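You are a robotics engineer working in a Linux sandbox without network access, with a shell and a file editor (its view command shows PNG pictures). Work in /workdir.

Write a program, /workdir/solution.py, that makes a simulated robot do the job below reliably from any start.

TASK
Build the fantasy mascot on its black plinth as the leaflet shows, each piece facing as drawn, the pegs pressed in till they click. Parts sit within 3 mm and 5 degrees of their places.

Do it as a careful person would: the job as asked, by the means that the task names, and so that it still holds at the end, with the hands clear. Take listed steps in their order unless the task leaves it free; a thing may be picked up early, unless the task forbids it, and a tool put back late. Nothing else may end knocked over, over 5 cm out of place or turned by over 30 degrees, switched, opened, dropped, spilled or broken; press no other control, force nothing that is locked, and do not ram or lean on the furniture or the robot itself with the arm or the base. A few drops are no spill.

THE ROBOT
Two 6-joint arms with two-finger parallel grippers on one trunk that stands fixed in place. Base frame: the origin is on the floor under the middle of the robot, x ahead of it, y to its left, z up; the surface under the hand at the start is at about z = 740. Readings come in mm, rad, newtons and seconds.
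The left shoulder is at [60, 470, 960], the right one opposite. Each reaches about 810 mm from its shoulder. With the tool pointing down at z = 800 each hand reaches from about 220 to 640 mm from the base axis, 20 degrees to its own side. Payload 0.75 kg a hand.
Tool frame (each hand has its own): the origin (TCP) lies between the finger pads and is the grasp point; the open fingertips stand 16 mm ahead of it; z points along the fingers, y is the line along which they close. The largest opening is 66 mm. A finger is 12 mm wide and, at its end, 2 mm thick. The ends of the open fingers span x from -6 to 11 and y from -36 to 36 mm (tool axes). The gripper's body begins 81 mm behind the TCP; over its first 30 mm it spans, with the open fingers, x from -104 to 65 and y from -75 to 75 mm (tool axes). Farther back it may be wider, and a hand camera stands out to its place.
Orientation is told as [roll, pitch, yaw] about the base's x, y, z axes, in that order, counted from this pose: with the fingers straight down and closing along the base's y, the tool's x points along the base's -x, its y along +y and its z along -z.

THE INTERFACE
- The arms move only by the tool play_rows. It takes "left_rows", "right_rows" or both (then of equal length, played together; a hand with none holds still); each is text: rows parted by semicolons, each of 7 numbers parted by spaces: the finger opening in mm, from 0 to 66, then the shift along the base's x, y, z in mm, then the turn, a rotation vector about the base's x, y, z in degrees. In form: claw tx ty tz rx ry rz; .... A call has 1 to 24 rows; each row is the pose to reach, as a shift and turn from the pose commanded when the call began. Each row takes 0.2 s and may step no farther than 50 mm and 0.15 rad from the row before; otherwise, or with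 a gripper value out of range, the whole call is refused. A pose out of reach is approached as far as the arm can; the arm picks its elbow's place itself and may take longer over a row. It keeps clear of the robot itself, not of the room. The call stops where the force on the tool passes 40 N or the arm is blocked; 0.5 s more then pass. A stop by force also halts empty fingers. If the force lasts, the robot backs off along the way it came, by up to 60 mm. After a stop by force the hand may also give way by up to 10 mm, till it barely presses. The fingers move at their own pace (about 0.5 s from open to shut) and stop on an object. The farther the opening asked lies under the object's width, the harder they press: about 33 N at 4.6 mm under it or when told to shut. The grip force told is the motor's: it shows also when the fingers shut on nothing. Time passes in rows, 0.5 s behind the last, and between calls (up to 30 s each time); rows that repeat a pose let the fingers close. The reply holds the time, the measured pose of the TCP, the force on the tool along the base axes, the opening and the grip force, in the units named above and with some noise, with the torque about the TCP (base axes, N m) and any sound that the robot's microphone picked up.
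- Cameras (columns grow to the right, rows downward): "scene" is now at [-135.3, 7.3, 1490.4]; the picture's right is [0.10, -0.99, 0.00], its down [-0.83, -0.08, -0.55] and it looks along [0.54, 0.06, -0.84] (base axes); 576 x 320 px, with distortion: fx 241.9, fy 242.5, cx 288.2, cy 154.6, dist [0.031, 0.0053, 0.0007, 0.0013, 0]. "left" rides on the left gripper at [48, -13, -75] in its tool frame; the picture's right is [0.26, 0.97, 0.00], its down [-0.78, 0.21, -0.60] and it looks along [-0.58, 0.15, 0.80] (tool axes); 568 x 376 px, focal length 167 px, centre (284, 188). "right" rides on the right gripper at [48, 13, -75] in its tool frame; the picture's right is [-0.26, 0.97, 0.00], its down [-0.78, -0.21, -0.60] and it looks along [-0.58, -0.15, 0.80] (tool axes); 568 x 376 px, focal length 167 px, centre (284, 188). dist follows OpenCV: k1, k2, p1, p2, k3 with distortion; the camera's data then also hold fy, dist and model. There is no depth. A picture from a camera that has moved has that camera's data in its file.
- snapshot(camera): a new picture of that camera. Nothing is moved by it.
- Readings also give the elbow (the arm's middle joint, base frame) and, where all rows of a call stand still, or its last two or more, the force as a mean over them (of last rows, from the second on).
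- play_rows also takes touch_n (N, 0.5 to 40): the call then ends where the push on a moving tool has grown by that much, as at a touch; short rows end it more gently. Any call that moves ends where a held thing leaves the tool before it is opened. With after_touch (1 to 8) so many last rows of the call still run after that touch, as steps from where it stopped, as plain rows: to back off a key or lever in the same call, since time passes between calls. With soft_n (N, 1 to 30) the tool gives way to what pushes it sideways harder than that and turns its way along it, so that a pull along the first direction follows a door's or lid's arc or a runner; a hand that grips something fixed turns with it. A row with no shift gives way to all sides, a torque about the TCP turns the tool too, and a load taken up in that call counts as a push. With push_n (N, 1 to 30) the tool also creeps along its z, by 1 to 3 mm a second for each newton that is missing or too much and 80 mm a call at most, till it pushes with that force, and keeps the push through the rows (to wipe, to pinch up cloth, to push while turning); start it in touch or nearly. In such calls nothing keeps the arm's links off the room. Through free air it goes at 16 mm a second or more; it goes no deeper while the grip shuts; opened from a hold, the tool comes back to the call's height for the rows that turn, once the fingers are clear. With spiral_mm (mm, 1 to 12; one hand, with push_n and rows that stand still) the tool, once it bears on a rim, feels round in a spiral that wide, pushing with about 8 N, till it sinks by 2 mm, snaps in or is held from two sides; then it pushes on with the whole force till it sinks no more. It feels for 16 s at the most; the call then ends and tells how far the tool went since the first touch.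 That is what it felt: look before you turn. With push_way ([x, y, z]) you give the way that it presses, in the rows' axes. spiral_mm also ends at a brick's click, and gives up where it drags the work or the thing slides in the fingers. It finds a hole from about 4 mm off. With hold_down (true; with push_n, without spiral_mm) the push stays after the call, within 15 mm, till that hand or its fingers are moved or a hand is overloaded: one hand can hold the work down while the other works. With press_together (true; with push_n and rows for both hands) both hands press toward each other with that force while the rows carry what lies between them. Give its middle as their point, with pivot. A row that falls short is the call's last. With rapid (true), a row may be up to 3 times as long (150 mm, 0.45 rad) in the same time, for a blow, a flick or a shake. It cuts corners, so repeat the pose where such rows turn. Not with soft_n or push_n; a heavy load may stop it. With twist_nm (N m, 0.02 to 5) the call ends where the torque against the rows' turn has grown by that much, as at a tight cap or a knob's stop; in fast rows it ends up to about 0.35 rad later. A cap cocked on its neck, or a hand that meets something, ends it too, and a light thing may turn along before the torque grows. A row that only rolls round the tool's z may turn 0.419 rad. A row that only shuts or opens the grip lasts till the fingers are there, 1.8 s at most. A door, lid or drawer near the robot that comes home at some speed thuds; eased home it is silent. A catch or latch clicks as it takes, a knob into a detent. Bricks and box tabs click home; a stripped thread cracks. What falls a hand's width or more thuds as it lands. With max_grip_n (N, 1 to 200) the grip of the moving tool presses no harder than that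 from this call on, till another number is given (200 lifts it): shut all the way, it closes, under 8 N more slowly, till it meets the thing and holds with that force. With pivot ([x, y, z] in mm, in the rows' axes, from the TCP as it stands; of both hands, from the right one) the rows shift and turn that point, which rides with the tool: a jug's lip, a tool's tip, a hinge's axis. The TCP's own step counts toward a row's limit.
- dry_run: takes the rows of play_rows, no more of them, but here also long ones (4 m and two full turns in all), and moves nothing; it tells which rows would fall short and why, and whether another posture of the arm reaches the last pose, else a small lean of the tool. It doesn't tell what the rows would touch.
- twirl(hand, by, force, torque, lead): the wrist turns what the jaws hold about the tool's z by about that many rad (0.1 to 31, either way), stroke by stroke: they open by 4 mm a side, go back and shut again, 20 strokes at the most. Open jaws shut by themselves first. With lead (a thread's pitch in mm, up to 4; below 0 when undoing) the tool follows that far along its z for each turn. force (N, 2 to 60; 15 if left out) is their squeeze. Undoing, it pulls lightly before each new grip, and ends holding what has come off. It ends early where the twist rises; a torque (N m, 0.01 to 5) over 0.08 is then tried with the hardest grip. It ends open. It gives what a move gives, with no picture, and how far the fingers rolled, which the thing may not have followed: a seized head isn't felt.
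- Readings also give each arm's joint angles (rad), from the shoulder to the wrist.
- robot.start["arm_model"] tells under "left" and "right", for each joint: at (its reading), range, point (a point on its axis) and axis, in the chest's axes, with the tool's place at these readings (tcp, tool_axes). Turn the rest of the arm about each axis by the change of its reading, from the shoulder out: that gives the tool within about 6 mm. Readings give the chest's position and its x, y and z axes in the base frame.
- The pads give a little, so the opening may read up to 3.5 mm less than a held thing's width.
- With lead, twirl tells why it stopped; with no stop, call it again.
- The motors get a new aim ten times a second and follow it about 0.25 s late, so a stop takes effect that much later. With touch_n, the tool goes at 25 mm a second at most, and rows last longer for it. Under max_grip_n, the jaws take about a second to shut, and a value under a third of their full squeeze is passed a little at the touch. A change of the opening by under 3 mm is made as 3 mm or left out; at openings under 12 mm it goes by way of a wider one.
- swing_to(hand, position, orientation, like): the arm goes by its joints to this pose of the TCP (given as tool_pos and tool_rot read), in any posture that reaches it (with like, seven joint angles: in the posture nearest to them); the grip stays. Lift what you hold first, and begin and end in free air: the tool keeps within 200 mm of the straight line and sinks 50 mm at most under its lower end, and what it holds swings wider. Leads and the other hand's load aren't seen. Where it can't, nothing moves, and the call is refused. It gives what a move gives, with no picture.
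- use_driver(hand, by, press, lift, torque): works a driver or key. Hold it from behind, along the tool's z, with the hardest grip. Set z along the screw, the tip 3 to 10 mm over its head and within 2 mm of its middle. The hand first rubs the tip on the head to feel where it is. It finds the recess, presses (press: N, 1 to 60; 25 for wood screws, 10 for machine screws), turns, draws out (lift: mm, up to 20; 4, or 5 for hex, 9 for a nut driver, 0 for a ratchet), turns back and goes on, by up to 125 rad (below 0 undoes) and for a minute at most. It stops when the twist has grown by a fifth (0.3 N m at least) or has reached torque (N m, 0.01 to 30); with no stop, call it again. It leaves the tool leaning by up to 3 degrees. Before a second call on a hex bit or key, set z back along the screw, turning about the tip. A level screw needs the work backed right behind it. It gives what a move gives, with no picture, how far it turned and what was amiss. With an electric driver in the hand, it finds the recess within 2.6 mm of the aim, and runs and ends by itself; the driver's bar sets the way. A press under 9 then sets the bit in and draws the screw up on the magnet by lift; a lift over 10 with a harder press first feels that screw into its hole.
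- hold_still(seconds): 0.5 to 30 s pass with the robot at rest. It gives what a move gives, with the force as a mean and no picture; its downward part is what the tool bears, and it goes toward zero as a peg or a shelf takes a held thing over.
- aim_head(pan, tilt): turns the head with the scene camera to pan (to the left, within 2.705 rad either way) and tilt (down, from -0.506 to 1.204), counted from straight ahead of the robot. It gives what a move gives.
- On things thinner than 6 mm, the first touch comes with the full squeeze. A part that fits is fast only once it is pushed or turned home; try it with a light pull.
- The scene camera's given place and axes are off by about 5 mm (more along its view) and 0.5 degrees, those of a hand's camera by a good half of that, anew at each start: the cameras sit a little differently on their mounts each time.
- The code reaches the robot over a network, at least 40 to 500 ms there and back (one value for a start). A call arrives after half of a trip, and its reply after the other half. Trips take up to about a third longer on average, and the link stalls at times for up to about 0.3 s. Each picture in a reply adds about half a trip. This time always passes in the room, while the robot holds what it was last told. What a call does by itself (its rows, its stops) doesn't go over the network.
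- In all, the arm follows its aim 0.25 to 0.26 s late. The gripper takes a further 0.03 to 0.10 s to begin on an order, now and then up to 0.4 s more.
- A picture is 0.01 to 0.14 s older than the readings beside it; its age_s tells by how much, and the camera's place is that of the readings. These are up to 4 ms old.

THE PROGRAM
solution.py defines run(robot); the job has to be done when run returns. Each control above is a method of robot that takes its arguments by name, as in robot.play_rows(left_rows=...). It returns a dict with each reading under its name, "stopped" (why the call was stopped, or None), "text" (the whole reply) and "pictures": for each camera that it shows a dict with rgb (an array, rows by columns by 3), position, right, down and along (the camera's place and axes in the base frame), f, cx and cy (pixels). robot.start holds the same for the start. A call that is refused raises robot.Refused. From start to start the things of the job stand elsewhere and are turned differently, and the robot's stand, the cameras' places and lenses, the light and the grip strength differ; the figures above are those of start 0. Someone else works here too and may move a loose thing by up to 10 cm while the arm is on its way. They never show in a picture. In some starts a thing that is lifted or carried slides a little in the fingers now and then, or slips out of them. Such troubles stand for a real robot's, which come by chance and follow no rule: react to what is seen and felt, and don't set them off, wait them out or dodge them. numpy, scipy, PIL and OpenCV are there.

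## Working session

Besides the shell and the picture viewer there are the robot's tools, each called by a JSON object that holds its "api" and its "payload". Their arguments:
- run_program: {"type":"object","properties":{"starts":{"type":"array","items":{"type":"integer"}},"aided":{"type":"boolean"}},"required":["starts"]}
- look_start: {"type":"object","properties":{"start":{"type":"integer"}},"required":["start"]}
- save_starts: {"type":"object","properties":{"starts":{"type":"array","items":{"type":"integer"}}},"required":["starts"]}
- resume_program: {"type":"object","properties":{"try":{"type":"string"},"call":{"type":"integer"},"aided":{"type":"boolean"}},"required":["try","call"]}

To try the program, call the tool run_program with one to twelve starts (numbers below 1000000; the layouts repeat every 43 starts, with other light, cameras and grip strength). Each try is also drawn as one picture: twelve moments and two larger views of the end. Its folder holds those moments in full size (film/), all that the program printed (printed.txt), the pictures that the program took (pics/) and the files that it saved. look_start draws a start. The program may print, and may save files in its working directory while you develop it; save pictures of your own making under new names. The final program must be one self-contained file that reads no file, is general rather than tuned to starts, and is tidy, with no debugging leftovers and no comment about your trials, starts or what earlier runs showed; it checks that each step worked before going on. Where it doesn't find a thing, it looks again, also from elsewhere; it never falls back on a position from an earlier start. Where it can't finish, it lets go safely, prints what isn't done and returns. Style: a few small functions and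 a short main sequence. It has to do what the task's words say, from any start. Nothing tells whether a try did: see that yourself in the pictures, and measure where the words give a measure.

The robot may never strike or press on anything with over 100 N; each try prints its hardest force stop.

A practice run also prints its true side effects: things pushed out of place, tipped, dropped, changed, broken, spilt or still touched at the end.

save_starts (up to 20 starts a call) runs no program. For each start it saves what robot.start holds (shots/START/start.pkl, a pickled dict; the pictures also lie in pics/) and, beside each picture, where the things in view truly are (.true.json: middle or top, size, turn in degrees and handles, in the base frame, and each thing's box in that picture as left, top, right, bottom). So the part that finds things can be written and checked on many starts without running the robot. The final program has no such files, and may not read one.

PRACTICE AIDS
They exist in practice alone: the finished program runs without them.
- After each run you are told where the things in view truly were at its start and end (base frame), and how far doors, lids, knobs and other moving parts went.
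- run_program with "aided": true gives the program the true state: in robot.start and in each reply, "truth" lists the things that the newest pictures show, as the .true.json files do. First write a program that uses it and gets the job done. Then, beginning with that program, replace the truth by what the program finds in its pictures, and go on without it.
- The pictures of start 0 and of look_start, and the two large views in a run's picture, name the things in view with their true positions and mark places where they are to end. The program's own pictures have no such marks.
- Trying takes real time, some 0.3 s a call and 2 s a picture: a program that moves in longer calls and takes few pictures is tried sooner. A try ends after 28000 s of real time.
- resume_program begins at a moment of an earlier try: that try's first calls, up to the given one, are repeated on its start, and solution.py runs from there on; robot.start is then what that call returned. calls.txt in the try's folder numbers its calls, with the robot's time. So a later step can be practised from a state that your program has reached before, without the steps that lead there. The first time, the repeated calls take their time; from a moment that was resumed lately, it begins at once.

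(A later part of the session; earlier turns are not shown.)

```bash
cd /workdir && ./lg 055_start384 880 1220 "PLAN|SEAT|PRESSED|ANEW|seen|down|measure|in\?|POKE|seated|load|HAND" 90 230
```

```text
[882 313] in? True [-0.1 -0.1 4.5] [1. 1.3 3.8]
[883 313] down [0.248 0.111 0.794] [-0.002 0.001 0.002]
[883 314] measure [0.243 0.117] [838. 25959.] piece [-0.1 -0.5 0. ] mm [-1.9 0.5 -0.6] deg host [0. -0. -0.1] mm [0. 0. 0.3] deg
[883 314] seen True [0.25 -0.584 1.158] [-0.034 0.01 -0.012]
[889 314] PRESSED 16.0 of 27 [-0.16 -0.05 -1. ] [-0.3 -0.4 -1. ] [0.6 -5.1 12.1] 0.0 1
[894 315] measure [0.138 0.14 ] [820. 35383.] piece [0.5 -1. 0.1] mm [-1.6 -1. 0.4] deg host [0.2 -0.6 0.2] mm [0. 0. 0.3] deg
[894 315] SEAT spine clicks 1 True [0.3 -0.6 -0. ] mm [-1.6 -1. 0.1] deg [46.8 -0.6 36.3]
[894 324] PLAN spine (-10.5, 0, 37.4) right 0 burden 0.0 cost 3.4 at [5. 0. 18.] z [0.63 -0. -0.78] y [0. -1. 0.] w 8 p 9 wedge 0.04 spine [390.1 -188.2 773.4] yaw 88 tilt 2 low 751.4
[952 330] measure [0.246 0.124] [1744. 33343.] piece [-0.8 0.2 -0.5] mm [-0.3 3.2 -1.9] deg host [-1.1 1.7 -0.8] mm [0. -0. -0.2] deg
[958 330] in? True [0.6 -0.2 6.6] [0.1 1.6 2.9]
[960 330] down [0.893 -0.125 0.796] [-0.005 -0.005 -0. ]
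[960 331] measure [0.213 0.116] [506. 22401.] piece [-0.5 0.6 -0.6] mm [0.5 0.2 1.1] deg host [0.1 0.4 -0.5] mm [-0. -0. -0.] deg
[960 331] seen True [0.222 1.356 0.405] [0.006 -0. 0.021]
[969 331] PRESSED 24.0 of 26 [-0.08 -0.02 -1. ] [-1.8 -1. -6.5] [-0.3 -5.5 15.9] 0.3 0
[974 332] measure [0.193 0.132] [899. 23651.] piece [-0.4 -1.7 1.1] mm [-1. -0.3 0. ] deg host [-0.5 -1.3 0.2] mm [0. -0. 0.1] deg
[974 332] SEAT spine clicks 0 True [0.1 -0.4 0.9] mm [-1. -0.3 -0.1] deg [-10.4 -0.4 38.3]
[974 334] ANEW left cost 4.4 at [1. 2. 20.] z [0.73 -0.68 -0. ] y [-0.66 -0.71 0.25] w 11 p 12 wedge 0.18
[993 334] seated [0.153] [6763.] [1.1 -1.7 1.3] mm [0.1 0.1 -0.1] deg
[1009 335] PRESSED 28.0 of 34 [-0.01 -0.07 -1. ] [-0.1 0.5 -1.8] [3.8 0.2 24.6] 0.0 1
[1013 336] measure [0.167 0.139] [366. 6184.] piece [0.7 0.9 0.2] mm [-0.4 -1.9 -1.8] deg host [0.8 -0.2 0. ] mm [0. 0. -1.6] deg
[1013 336] SEAT spine clicks 1 True [-0.1 0.8 0.2] mm [-0.4 -1.9 -0.2] deg [-10.6 0.8 37.6]
[1013 342] PLAN spine (-29.5, 0, 34.6) right 0 burden 0.5 cost 3.8 at [3. 0. 21.] z [0.81 -0. -0.59] y [0. 1. -0.] w 8 p 9 wedge 0.05 spine [390.1 -278.8 773.7] yaw -91 tilt 1 low 751.7
[1067 348] measure [0.258 0.148] [2520. 35365.] piece [-1. -0.8 -0.1] mm [-2.8 0.9 2.1] deg host [0.4 1. -0.8] mm [0. -0. 0.] deg
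[1075 348] in? False [1.5 1.2 12. ] [0.3 0.2 7.1]
[1083 348] in? True [-0.1 -0.7 4.7] [-1.4 -5. 3.3]
[1084 348] down [0.538 -0.558 1.419] [0.002 -0.001 -0.006]
[1084 349] measure [0.215 0.154] [1224. 28138.] piece [-0.9 -0. 0.4] mm [-1.4 -1. 0.7] deg host [-0.4 -0.3 0.2] mm [0. -0. -0.1] deg
[1084 349] seen True [0.657 0.071 1.693] [-0.022 -0.018 0.008]
[1093 349] PRESSED 20.0 of 26 [-0.04 -0.01 -1. ] [-0.5 -0.9 -1.3] [2. 1. 16.5] 0.0 1
[1097 351] measure [0.169 0.177] [1288. 25595.] piece [-0.7 -0.5 0.5] mm [-0.3 -0.4 0.3] deg host [-0.5 -0.6 0.2] mm [0. 0. 0.3] deg
[1097 351] SEAT spine clicks 1 True [-0.2 0.3 0.3] mm [-0.3 -0.4 -0.1] deg [-29.7 0.3 34.9]
[1097 353] PLAN spine (27.5, 0, 39.6) left 0 burden 1.7 cost 4.9 at [9. -0. 15.] z [0.71 -0. -0.71] y [0. 1. 0.] w 8 p 9 wedge 0.05 spine [389.7 -147.2 772.4] yaw -90 tilt 2 low 750.4
[1147 358] measure [0.243 0.168] [2496. 37935.] piece [-3. -0.4 1. ] mm [-0.4 -3.3 0.4] deg host [0.2 0.3 -0.5] mm [-0.1 -0. -0.1] deg
[1152 358] in? True [0.4 -1. 9.8] [-0.1 -1.2 6.3]
[1153 358] down [0.658 -1.014 8.56 ] [-0.001 -0.011 -0.004]
[1153 358] measure [0.34 0.199] [623. 15213.] piece [-0.8 -0.4 0.8] mm [0.5 -0.2 0.8] deg host [0.6 -0.5 0.4] mm [-0. 0. 0.2] deg
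[1153 358] seen True [-0.543 -0.284 9.362] [0.01 -0.013 0.01 ]
[1164 358] PRESSED 26.0 of 26 [-0.26 -0.04 -1. ] [-3.3 -0.3 -2.4] [4.6 2.5 21.1] 0.0 0
[1169 359] measure [0.164 0.155] [873. 19706.] piece [-0.9 1.6 1.2] mm [-0.2 -0.3 -0.6] deg host [-0.5 1.6 -0.1] mm [-0. 0. -0.] deg
[1169 359] SEAT spine clicks 0 True [-0.4 -0. 1.3] mm [-0.2 -0.3 -0.6] deg [27.1 -0. 40.9]
[1169 361] ANEW left cost 6.0 at [3. 0. 17.] z [0. -0. -1.] y [0. -1. 0.] w 9 p 9 wedge 0.08
[1182 362] seated [0.146] [4889.] [-1.1 -0.9 0.6] mm [0.1 0. -0.1] deg
[1203 362] PRESSED 28.0 of 33 [-0.06 -0.01 -1. ] [-0.4 0.1 -8.5] [1.6 0.7 14.5] 0.3 1
[1207 362] measure [0.181 0.129] [129. 5752.] piece [0.2 -0.1 0.1] mm [-0.6 0. 0.1] deg host [0.3 -0.5 -0. ] mm [0. 0. 0.3] deg
[1207 362] SEAT spine clicks 1 True [-0.1 0.2 0.2] mm [-0.6 0. -0.2] deg [27.4 0.2 39.8]
[1217 368] ANEW left cost 2.0 at [3. 0. 17.] z [0. -0. -1.] y [0. -1. 0.] w 9 p 9 wedge 0.08
```

```bash
cd /workdir && ./lg 055_start383 2560 3135 "." 400 200 | grep -v "  off \|    press" | cut -c1-220 | tail -70
```

```text
[2892 860] press 18.0 [-1.4 -0.3 -0. ] [-0. -0.2 0.2] [2.4 -1.9 14.8] 6.6
[2893 860] press 20.0 [-1.5 -0.5 -0.1] [-0.1 -0.1 0.2] [5.5 -0.8 16.8] 6.6
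[2894 860] press 22.0 [-2.1 -1.2 -0.4] [-0.2 -0.2 0.3] [6.3 -0.8 20.1] 6.6
[2895 860] press 24.0 [-2.2 -1.3 -0.5] [-0.2 -0.2 0.3] [9.2 0.2 22.3] 6.6
[2895 860] PRESSED 24.0 of 25 [-0.25 0.11 -1. ] [-2.2 -1.3 -0.5] [9.2 0.2 22.3] 0.0 0
[2897 860] TEXT 1456 play_rows ['heard: thud']
[2899 861] measure [0.891 0.253] [4966. 14640.] piece [-0.8 1.6 -0.9] mm [1.7 -0.4 -2.3] deg host [0.2 0.3 -1.1] mm [0. -0. 0.3] deg
[2899 862] match right wing [0.846] [4898.] [0. 2.7 -1.1] mm [1.8 -3.3 -4.6] deg
[2899 865] wide match [0.875] [4037. 5044.] [-6.4 1.2 -2.3] mm [3.6 1.6 -15.1] deg
[2899 866] measure [0.891 0.253] [4966. 14640.] piece [-0.8 1.6 -0.9] mm [1.7 -0.4 -2.3] deg host [0.2 0.3 -1.1] mm [0. -0. 0.3] deg
[2899 868] watch 233 3.9 [-0.43 -0.83 -0.34]
[2910 871] measure [0.978 0.267] [10053. 30991.] piece [1.1 -2.3 0.1] mm [-2.3 -2.1 -2.7] deg host [0. 0.4 -1.2] mm [0. -0. 0.3] deg
[2910 871] match right wing [1.01] [9622.] [2.9 -4.4 0.9] mm [-5.2 -5.3 -2.5] deg
[2910 876] wide match [0.936] [7606. 12403.] [1. -9.9 2.6] mm [-7.2 -7.9 -10.3] deg
[2910 878] measure [0.978 0.267] [10053. 30991.] piece [1.1 -2.3 0.1] mm [-2.3 -2.1 -2.7] deg host [0. 0.4 -1.2] mm [0. -0. 0.3] deg
[2910 881] watch 166 3.2 [-0.81 0.55 -0.2 ]
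[2926 884] measure [1.027 0.235] [22922. 39607.] piece [1.1 -0.7 -0.3] mm [-0.4 -1.5 -1. ] deg host [0.2 0.1 -1.3] mm [0. -0. 0.3] deg
[2926 885] match right wing [1.021] [22895.] [0.9 -0.9 -0.4] mm [-0.4 -1.3 0.5] deg
[2926 891] wide match [1.014] [24998. 16452.] [0.9 -6.8 0.9] mm [-3.7 -4.4 -16.6] deg
[2926 894] measure [1.027 0.235] [22922. 39607.] piece [1.1 -0.7 -0.3] mm [-0.4 -1.5 -1. ] deg host [0.2 0.1 -1.3] mm [0. -0. 0.3] deg
[2926 895] measure [1.019 0.111] [12149. 10360.] piece [0.5 1.2 -0.6] mm [3. -0.4 2.2] deg host [0.2 -0.1 -1.1] mm [-0. 0. 0.3] deg
[2926 895] match right wing [1.023] [11874.] [0.2 0.5 -0.7] mm [3.5 -0.3 2.4] deg
[2926 899] wide match [1.011] [8884. 9848.] [-10.4 -12. 0. ] mm [3. 4.7 8.7] deg
[2926 900] measure [1.019 0.111] [12149. 10360.] piece [0.5 1.2 -0.6] mm [3. -0.4 2.2] deg host [0.2 -0.1 -1.1] mm [-0. 0. 0.3] deg
[2926 900] SEAT right wing clicks 0 False [-0. 0. 0.] mm [-0. -0. -0.] deg [-20.3 17. 33. ]
[2926 900] TROUBLE 1463 the right wing is not in its seat ['fill']
[2965 904] match body [0.196] [16279.] [1.4 -1.4 -0.9] mm [0. 0. 0.2] deg
[2965 905] measure [0.928 0.13 ] [4221. 4791.] piece [-3.8 0.6 -2.3] mm [0.8 2. 0.2] deg host [1.2 -0.7 1.4] mm [0. 0. -0.] deg
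[2965 906] match right wing [0.998] [3550.] [-5.8 8.2 -3.9] mm [6.3 2.8 -0.5] deg
[2965 908] wide match [0.838] [1971. 2252.] [2.2 8.1 5.7] mm [8.6 -1.8 -7.5] deg
[2965 908] measure [0.928 0.13 ] [4221. 4791.] piece [-3.8 0.6 -2.3] mm [0.8 2. 0.2] deg host [1.2 -0.7 1.4] mm [0. 0. -0.] deg
[2965 910] watch 203 2.8 [-0.82 -0.41 -0.41]
[2978 911] measure [1.013 0.138] [12432. 15014.] piece [-0.9 2.6 0.1] mm [1.9 0.5 -0.1] deg host [-0.3 0.1 -0.1] mm [0. -0. 0.] deg
[2978 912] match right wing [1.023] [12017.] [-3.2 9.5 -1.7] mm [6.7 1.7 -1.6] deg
[2978 915] wide match [0.97] [10813. 11151.] [-8.1 17.4 -1.1] mm [9.4 3.4 -11.5] deg
[2978 917] measure [1.013 0.138] [12432. 15014.] piece [-0.9 2.6 0.1] mm [1.9 0.5 -0.1] deg host [-0.3 0.1 -0.1] mm [0. -0. 0.] deg
[2978 920] watch 165 2.5 [-0.53 0.73 -0.43]
[2994 924] measure [0.998 0.179] [19603. 41573.] piece [-2.1 2.3 -0.9] mm [2. 1.2 0.3] deg host [-0.6 -0.1 0.4] mm [0. 0. -0.] deg
[2994 925] match right wing [1.009] [19933.] [-5.4 7.9 -1.9] mm [5. 2.7 -4.3] deg
[2994 930] wide match [0.916] [18920. 20378.] [-2.7 8. -3.9] mm [2.8 3.7 -13.8] deg
[2994 933] measure [0.998 0.179] [19603. 41573.] piece [-2.1 2.3 -0.9] mm [2. 1.2 0.3] deg host [-0.6 -0.1 0.4] mm [0. 0. -0.] deg
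[2994 934] measure [0.947 0.164] [11413. 31273.] piece [-2.9 1.1 -1. ] mm [1.6 1.9 0.7] deg host [-0.2 -0.5 0.7] mm [0. 0. -0.] deg
[2994 935] match right wing [0.998] [11649.] [-7.6 6.1 -2.7] mm [3.7 3.6 -4.1] deg
[2994 939] wide match [0.918] [12185. 12834.] [-9.5 5.6 -3.1] mm [3.3 4.4 -10. ] deg
[2994 940] measure [0.947 0.164] [11413. 31273.] piece [-2.9 1.1 -1. ] mm [1.6 1.9 0.7] deg host [-0.2 -0.5 0.7] mm [0. 0. -0.] deg
[2994 940] SEAT right wing clicks 0 False [0. 0. -0.] mm [-0. 0. -0.] deg [-20.3 17. 33. ]
[3082 951] pink 666.8 [160. 211. 344. 371.]
[3082 952] [521. -87. 763.] [('right wing', 0.1), ('right wing', 0.1)]
[3082 952] [521. -87. 763.] [('right wing', 0.09)]
[3082 959] weigh left [1319 163 14] [5.01] [-1.347 -1.825] [4.901 3.882] [[533.3 25.2 6.4 -34.8 2.4 0.6 -2.2 -7.9]]
[3082 963] weigh left [834 610 326] [5.01] [-1.124 -0.665] [2.738 5.579] [[526. 26.3 9.6 -44.2 2.1 0.6 -2.1 -8.8]]
[3082 968] weigh left [1296 1058 525] [5.01] [-0.953 -0.345] [2.106 5.312] [[529.2 21.4 3.7 -40.8 2.1 0.7 -2.3 -6. ]]
[3082 973] weigh left [1409 1283 560] [5.01] [-0.849 -0.637] [2.303 3.662] [[522.9 26.5 11.9 -43.3 2.1 0.7 -2.2 -5.6]]
[3082 980] weigh right [13413 1575 162] [5.01] [-0.328 -0.722] [0.135 0.399] [[521.1 -151.5 -1.3 29.8 -2.1 0.3 -0. 21.4]]
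[3082 984] weigh right [1344 1072 518] [5.01] [-0.295 -0.47 ] [0.035 0.071] [[506.1 -141.8 -0.5 28. -2.1 0.2 -0.1 22.3]]
[3082 988] weigh right [1470 1450 594] [5.01] [-0.27 -0.378] [0.177 0.261] [[523.2 -145.6 -2.5 23.3 -2. 0.3 -0.1 11.9]]
[3082 992] weigh right [1505 1505 598] [5.01] [-0.374 -0.345] [0.042 0.261] [[519.5 -165.3 -6.7 41. -2.3 0.2 -0.9 20.6]]
[3082 992] BURDEN inf inf right wing [537.7 -82. 743.3] yaw 28 tilt 75 low 739.3 None
[3082 992] TROUBLE 1546 no hand can get at the right wing ['fill', 'place', 'fetch']
[3130 994] match right wing [0.139] [8407.] [0.2 1.2 -0.4] mm [0.2 0.2 0. ] deg
[3130 1001] weigh left [1259 146 4] [4.873] [-2.5 -2.5] [2.432 3.658] [[523.5 22.5 13. -22.3 2.3 0.6 2.9 6. ]]
[3130 1005] weigh left [776 503 255] [4.873] [-1.453 -1.634] [2.881 3.733] [[529.3 15.3 6.3 -35.3 2.1 0.6 2.9 10.4]]
[3130 1009] weigh left [1390 1276 559] [4.873] [-1.171 -1.077] [2.529 3.122] [[529.6 14.3 4.8 -33.2 2.2 0.6 3.3 7.6]]
[3130 1013] weigh left [1503 1464 596] [4.873] [-0.877 -1.018] [2.286 2.167] [[530.5 18.4 1.5 -37.8 2.1 0.6 2.9 14.4]]
[3130 1020] weigh right [13430 1498 203] [4.873] [-0.952 -0.86 ] [0.085 0.661] [[524.2 -144.3 -11.2 29.4 -2.9 0.1 1.9 -7.7]]
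[3130 1025] weigh right [1293 1111 491] [4.873] [-0.577 -0.625] [0.207 0.189] [[529.1 -155. 3.3 28.2 -2.2 0.2 2.2 11.6]]
[3130 1030] weigh right [1474 1412 554] [4.873] [-0.386 -0.475] [0.454 0.174] [[532.9 -159.2 -6. 33. -2.1 0.5 3.1 -9. ]]
[3130 1035] weigh right [1522 1514 596] [4.873] [-0.453 -0.524] [0.142 0.122] [[533.6 -167.8 -5.5 43.6 -3.2 0.2 1.5 -6.7]]
[3130 1035] BURDEN inf inf right wing [538.1 -81.9 742.2] yaw 27 tilt 75 low 738.3 None
[3130 1035] TROUBLE 1554 no hand can get at the right wing ['fill', 'place', 'fetch']
```

View /workdir/runs/055_start383/film.png

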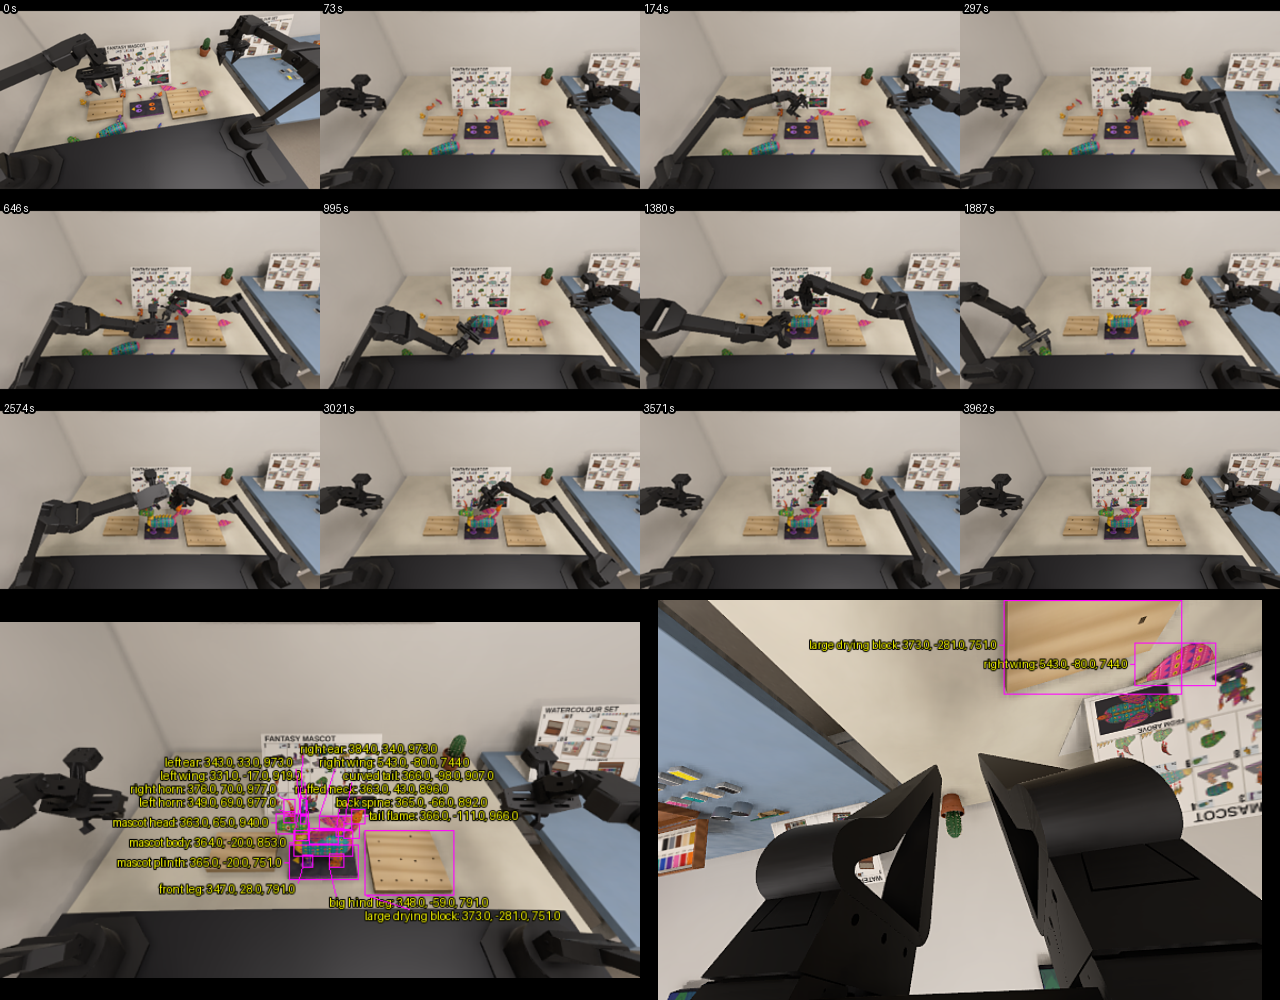

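```bash
cd /workdir && ./lg 055_start383 2660 2898 "." 400 200 | grep -v "    press\|weigh" | cut -c1-200 | tail -60; echo; ./lg 055_start384 640 882 "PLAN|SEAT|PRESSED|ANEW|seen|down|measure|in\?|POKE|seated|load|HAND" 90 200 | tail -22
```

```text
[2680 760] press 12.0 [-0.3 0.4 -1. ] [0.4 0.3 0.2] [-5.6 9.4 3.9] 6.6
[2680 760] PRESSED 12.0 of 24 [0.23 0.22 -1. ] [-0.3 0.4 -1. ] [-5.6 9.4 3.9] 0.0 1
[2684 761] measure [0.248 0.181] [6596. 13946.] piece [-0.4 -0.2 0.8] mm [0.3 -0.1 0.3] deg host [-0. -0.3 0.4] mm [-0. 0. 0.1] deg
[2684 761] SEAT left wing clicks 1 True [-0.4 0.1 0.4] mm [0.3 -0.1 0.2] deg [-20.7 -16.9 33.4]
[2684 767] PLAN right wing (-20.3, 17, 33) right 2 burden 0.0 cost 10.9 at [0. 3. -12.] z [-0. -1. -0.] y [-1. 0. 0.] w 7 p 7 wedge 0.00 right wing [411.8 -446. 753.6] yaw 175 tilt 102 low 738.3
[2714 775] match right wing [0.143] [12408.] [-2.8 0.2 -3.3] mm [3.3 2.2 3.7] deg
[2718 775] at grasp [-0.2 -1.8 0.4] mm [0.2 0. -0.3] deg [-0.4 -0.3 -0.7]
[2720 775] at grasp [-0.2 0.4 -1.4] mm [-0.1 0. 0. ] deg [0.4 0.8 0.2]
[2722 775] shut right wing 5.9 [6.757]
[2723 775] match right wing [0.066] [4473.] [-0.6 0.2 0.6] mm [0.8 0.8 -0.2] deg
[2723 775] stay inf
[2723 779] options [9.202 9.208 9.319 9.458]
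[2744 781] match right wing [0.157] [5976.] [-0.1 0.1 -0. ] mm [-0.2 -0.5 -0.3] deg
[2751 781] at grasp [-1.8 0.1 -0.1] mm [-0.2 -0. 0.1] deg [0.7 -3.6 -2.7]
[2752 781] at grasp [-1.7 0.4 -0.4] mm [-0.4 -0.3 0.3] deg [-0.8 3.5 -2.6]
[2754 781] shut right wing 8.2 [7.477]
[2757 781] match right wing [0.233] [13418.] [2.8 -1.3 -1.8] mm [-0.6 -0. 0.3] deg
[2757 781] stay inf
[2757 783] options [5.807 6.215 6.34 6.594]
[2809 813] match right wing [0.704] [5485.] [3.8 -0.2 -0.4] mm [-0.1 -2.1 0.3] deg
[2809 817] wide match [0.835] [5129. 5120.] [10.9 -1.3 -1. ] mm [-0.2 -4.4 2.1] deg
[2817 818] at grasp [-0.3 0.6 -0.4] mm [-0. -0.2 0.3] deg [-0.9 -0.4 -2.1]
[2818 818] shut right wing 7.0 [8.15]
[2821 818] match right wing [0.547] [4299.] [0.7 1. 1.3] mm [-0.3 -0.1 -0.6] deg
[2821 822] wide match [0.478] [4139. 4138.] [0.6 1.3 1.4] mm [-0.2 -0. -0.7] deg
[2821 822] stay 1.8063813672678017
[2832 825] watch 211 1.5 [-0.44 -0.78 -0.43]
[2838 827] watch 188 2.7 [-0.52 -0.77 -0.37]
[2842 831] measure [0.76 0.212] [21199. 31579.] piece [1.6 1.1 2. ] mm [-0.5 -0.6 -0.3] deg host [-0.4 -1.7 1.1] mm [0. -0. -0.3] deg
[2842 831] match right wing [0.676] [22094.] [0.9 0.4 1.6] mm [-0.9 -0.3 -0.6] deg
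[2842 837] wide match [0.395] [20813. 20802.] [1.8 0.8 2.3] mm [-1. -0.8 -0.6] deg
[2842 840] measure [0.366 0.228] [20233. 31742.] piece [0.4 0.1 1. ] mm [-0.2 -0.1 -0.1] deg host [0. -1.4 2.2] mm [0.1 -0. -0.2] deg
[2842 840] off [3.9 3.12 34.38] [-0.5 -0.4 -0.4]
[2857 840] off [1.41 -0.18 17.59] [-0.1 -0.1 0.1]
[2858 840] off [-0.82 -0.02 20.36] [0.1 0.2 0.1]
[2860 840] off [0.56 -0.76 19.04] [-0.2 -0.2 -0.2]
[2861 840] off [0.08 -0.06 20.74] [-0. 0. 0.1]
[2863 840] in? True [-0.3 1.6 11.1] [1.3 -0.4 6.5]
[2864 840] down [-1.243 2.865 11.082] [-0.003 0.015 -0.013]
[2864 842] measure [0.506 0.38 ] [8107. 16341.] piece [-0.1 -0.7 -1.4] mm [-0.2 -0.4 0.6] deg host [-1. 0.2 -1.7] mm [0. -0. 0.] deg
[2864 842] match right wing [0.622] [8121.] [-0.9 -1.2 -2.2] mm [-0.3 -0.2 0.2] deg
[2864 846] wide match [0.517] [8191. 8141.] [-0.6 -1.3 -2.1] mm [-0.4 -0.3 0.3] deg
[2864 847] measure [0.506 0.38 ] [8107. 16341.] piece [-0.1 -0.7 -1.4] mm [-0.2 -0.4 0.6] deg host [-1. 0.2 -1.7] mm [0. -0. 0.] deg
[2864 849] watch 185 3.3 [-0.47 -0.78 -0.41]
[2875 852] measure [0.445 0.372] [13119. 30166.] piece [-0. -0.8 -1.1] mm [-0.4 -0.5 0.4] deg host [-0.9 0. -1.6] mm [0. -0. 0.1] deg
[2875 852] match right wing [0.568] [13014.] [-0.9 -1.3 -2.3] mm [-0.5 -0.3 -0.3] deg
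[2875 858] wide match [0.467] [13206. 13188.] [-0.3 -1.1 -1.9] mm [-0.4 -0.4 0.3] deg
[2875 860] measure [0.445 0.372] [13119. 30166.] piece [-0. -0.8 -1.1] mm [-0.4 -0.5 0.4] deg host [-0.9 0. -1.6] mm [0. -0. 0.1] deg
[2875 860] seen True [-0.437 2.014 11.424] [-0.008 0.006 -0.008]
[2887 860] press 5.0 [-0. -0. -0.] [0.4 0.2 -0.4] [6.5 4. 3.9] 6.6
[2888 860] press 9.0 [-0. 0. 0.] [0.2 0.1 -0.3] [5.3 2. 7.3] 6.6
[2889 860] press 12.0 [-0.6 -0.2 -0.1] [-0. -0. -0.] [-0.5 -2.9 9.7] 6.6
[2890 860] press 14.0 [-0.9 -0.3 -0.1] [-0. -0.1 0.2] [6.5 1.7 13.3] 6.6
[2891 860] press 16.0 [-1.4 -0.3 0.1] [-0. -0.2 0.3] [9.3 2. 15. ] 6.6
[2892 860] press 18.0 [-1.4 -0.3 -0. ] [-0. -0.2 0.2] [2.4 -1.9 14.8] 6.6
[2893 860] press 20.0 [-1.5 -0.5 -0.1] [-0.1 -0.1 0.2] [5.5 -0.8 16.8] 6.6
[2894 860] press 22.0 [-2.1 -1.2 -0.4] [-0.2 -0.2 0.3] [6.3 -0.8 20.1] 6.6
[2895 860] press 24.0 [-2.2 -1.3 -0.5] [-0.2 -0.2 0.3] [9.2 0.2 22.3] 6.6
[2895 860] PRESSED 24.0 of 25 [-0.25 0.11 -1. ] [-2.2 -1.3 -0.5] [9.2 0.2 22.3] 0.0 0
[2897 860] TEXT 1456 play_rows ['heard: thud']

[658 258] SEAT hind leg clicks 1 True [0.5 -0.4 0.7] mm [0.1 -0.3 0.4] deg [42.5 -17.4 0.7]
[658 258] PLAN body (0.5, 0, 86.8) left 0 burden 0.8 cost 3.5 at [-1. -0. -8.] z [0.05 -0. -1. ] y [-0. 1. -0.] w 57 p 58 wedge -0.12 body [363.7 280.7 771.9] yaw -116 tilt 0 low 738.1
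[703 268] measure [0.2 0.245] [41215. 26574.] piece [0.2 0.5 0.1] mm [0.2 0. 0.1] deg host [-1.1 -1.3 0.1] mm [-0.1 0.1 -0.1] deg
[716 268] in? True [-0. 0.2 5.1] [1.5 -2.1 2. ]
[717 268] down [-0.135 0.177 0.115] [0. -0.001 -0.002]
[717 270] measure [0.168 0.213] [30450. 8774.] piece [-0.2 -0.4 -0. ] mm [-0.3 0.1 -0.1] deg host [-0.2 1. -0.1] mm [-0. 0. -0.] deg
[717 270] seen True [0.186 -0.843 0.247] [-0.003 0.002 -0.001]
[725 270] PRESSED 18.0 of 18 [-0. -0. -1.] [0. 0.1 -0.1] [5.1 -6.2 13.1] 0.0 0
[729 272] measure [0.18 0.225] [39573. 8736.] piece [-0.3 0.7 0. ] mm [0.5 -0.2 -0.1] deg host [0.3 0.2 0.5] mm [-0. 0. 0.2] deg
[729 272] SEAT body clicks 0 True [-0.6 0.4 -0.5] mm [0.5 -0.3 -0.3] deg [-0.1 0.4 86.3]
[729 280] PLAN spine (8.5, 0, 39) right 0 burden 0.0 cost 0.8 at [9. 0. 16.] z [0.81 -0. -0.59] y [0. -1. 0.] w 7 p 9 wedge 0.06 spine [391.6 -233.3 774. ] yaw -0 tilt 1 low 752.0
[782 285] measure [0.266 0.113] [1743. 31069.] piece [-0.5 0.1 -1.6] mm [-0.7 3.7 -1.4] deg host [0.1 1.3 -1. ] mm [-0. -0. 0.] deg
[788 285] in? True [0.5 -0.9 4.8] [-2.7 -5.7 3.1]
[789 285] down [0.695 -0.347 3.729] [-0.001 -0.003 -0.004]
[789 286] measure [0.229 0.126] [549. 17025.] piece [-0.5 -0.1 -0.3] mm [-0.8 1.6 -0. ] deg host [0.4 0.3 -0.2] mm [-0. -0. 0.] deg
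[789 286] seen True [-0.167 0.219 3.365] [-0.015 0.025 -0.004]
[800 286] PRESSED 26.0 of 27 [-0.15 -0.01 -1. ] [-1.2 -1.2 -8.1] [4.3 -2.5 16.9] 0.6 1
[804 286] measure [0.161 0.143] [1128. 20531.] piece [-0.3 -1.6 0.4] mm [-0.2 -0.3 0.2] deg host [-0.2 -1.4 0.6] mm [0. -0. 0.] deg
[804 286] SEAT spine clicks 1 True [-0.1 -0.1 -0.3] mm [-0.2 -0.3 0.2] deg [8.4 -0.1 38.7]
[804 307] PLAN spine (46.5, 0, 36.3) right 0 burden 0.0 cost 1.1 at [9. -0. 16.] z [0.81 -0. -0.59] y [0. 1. -0.] w 7 p 9 wedge 0.06 spine [390.2 -319.7 773.9] yaw 89 tilt 1 low 752.0
[872 313] measure [0.267 0.145] [2187. 34563.] piece [0.2 -0.1 -0.2] mm [-0.5 -0.5 1.2] deg host [0.8 -0.4 0.7] mm [0. -0. -0.2] deg
[882 313] in? True [-0.1 -0.1 4.5] [1. 1.3 3.8]
```

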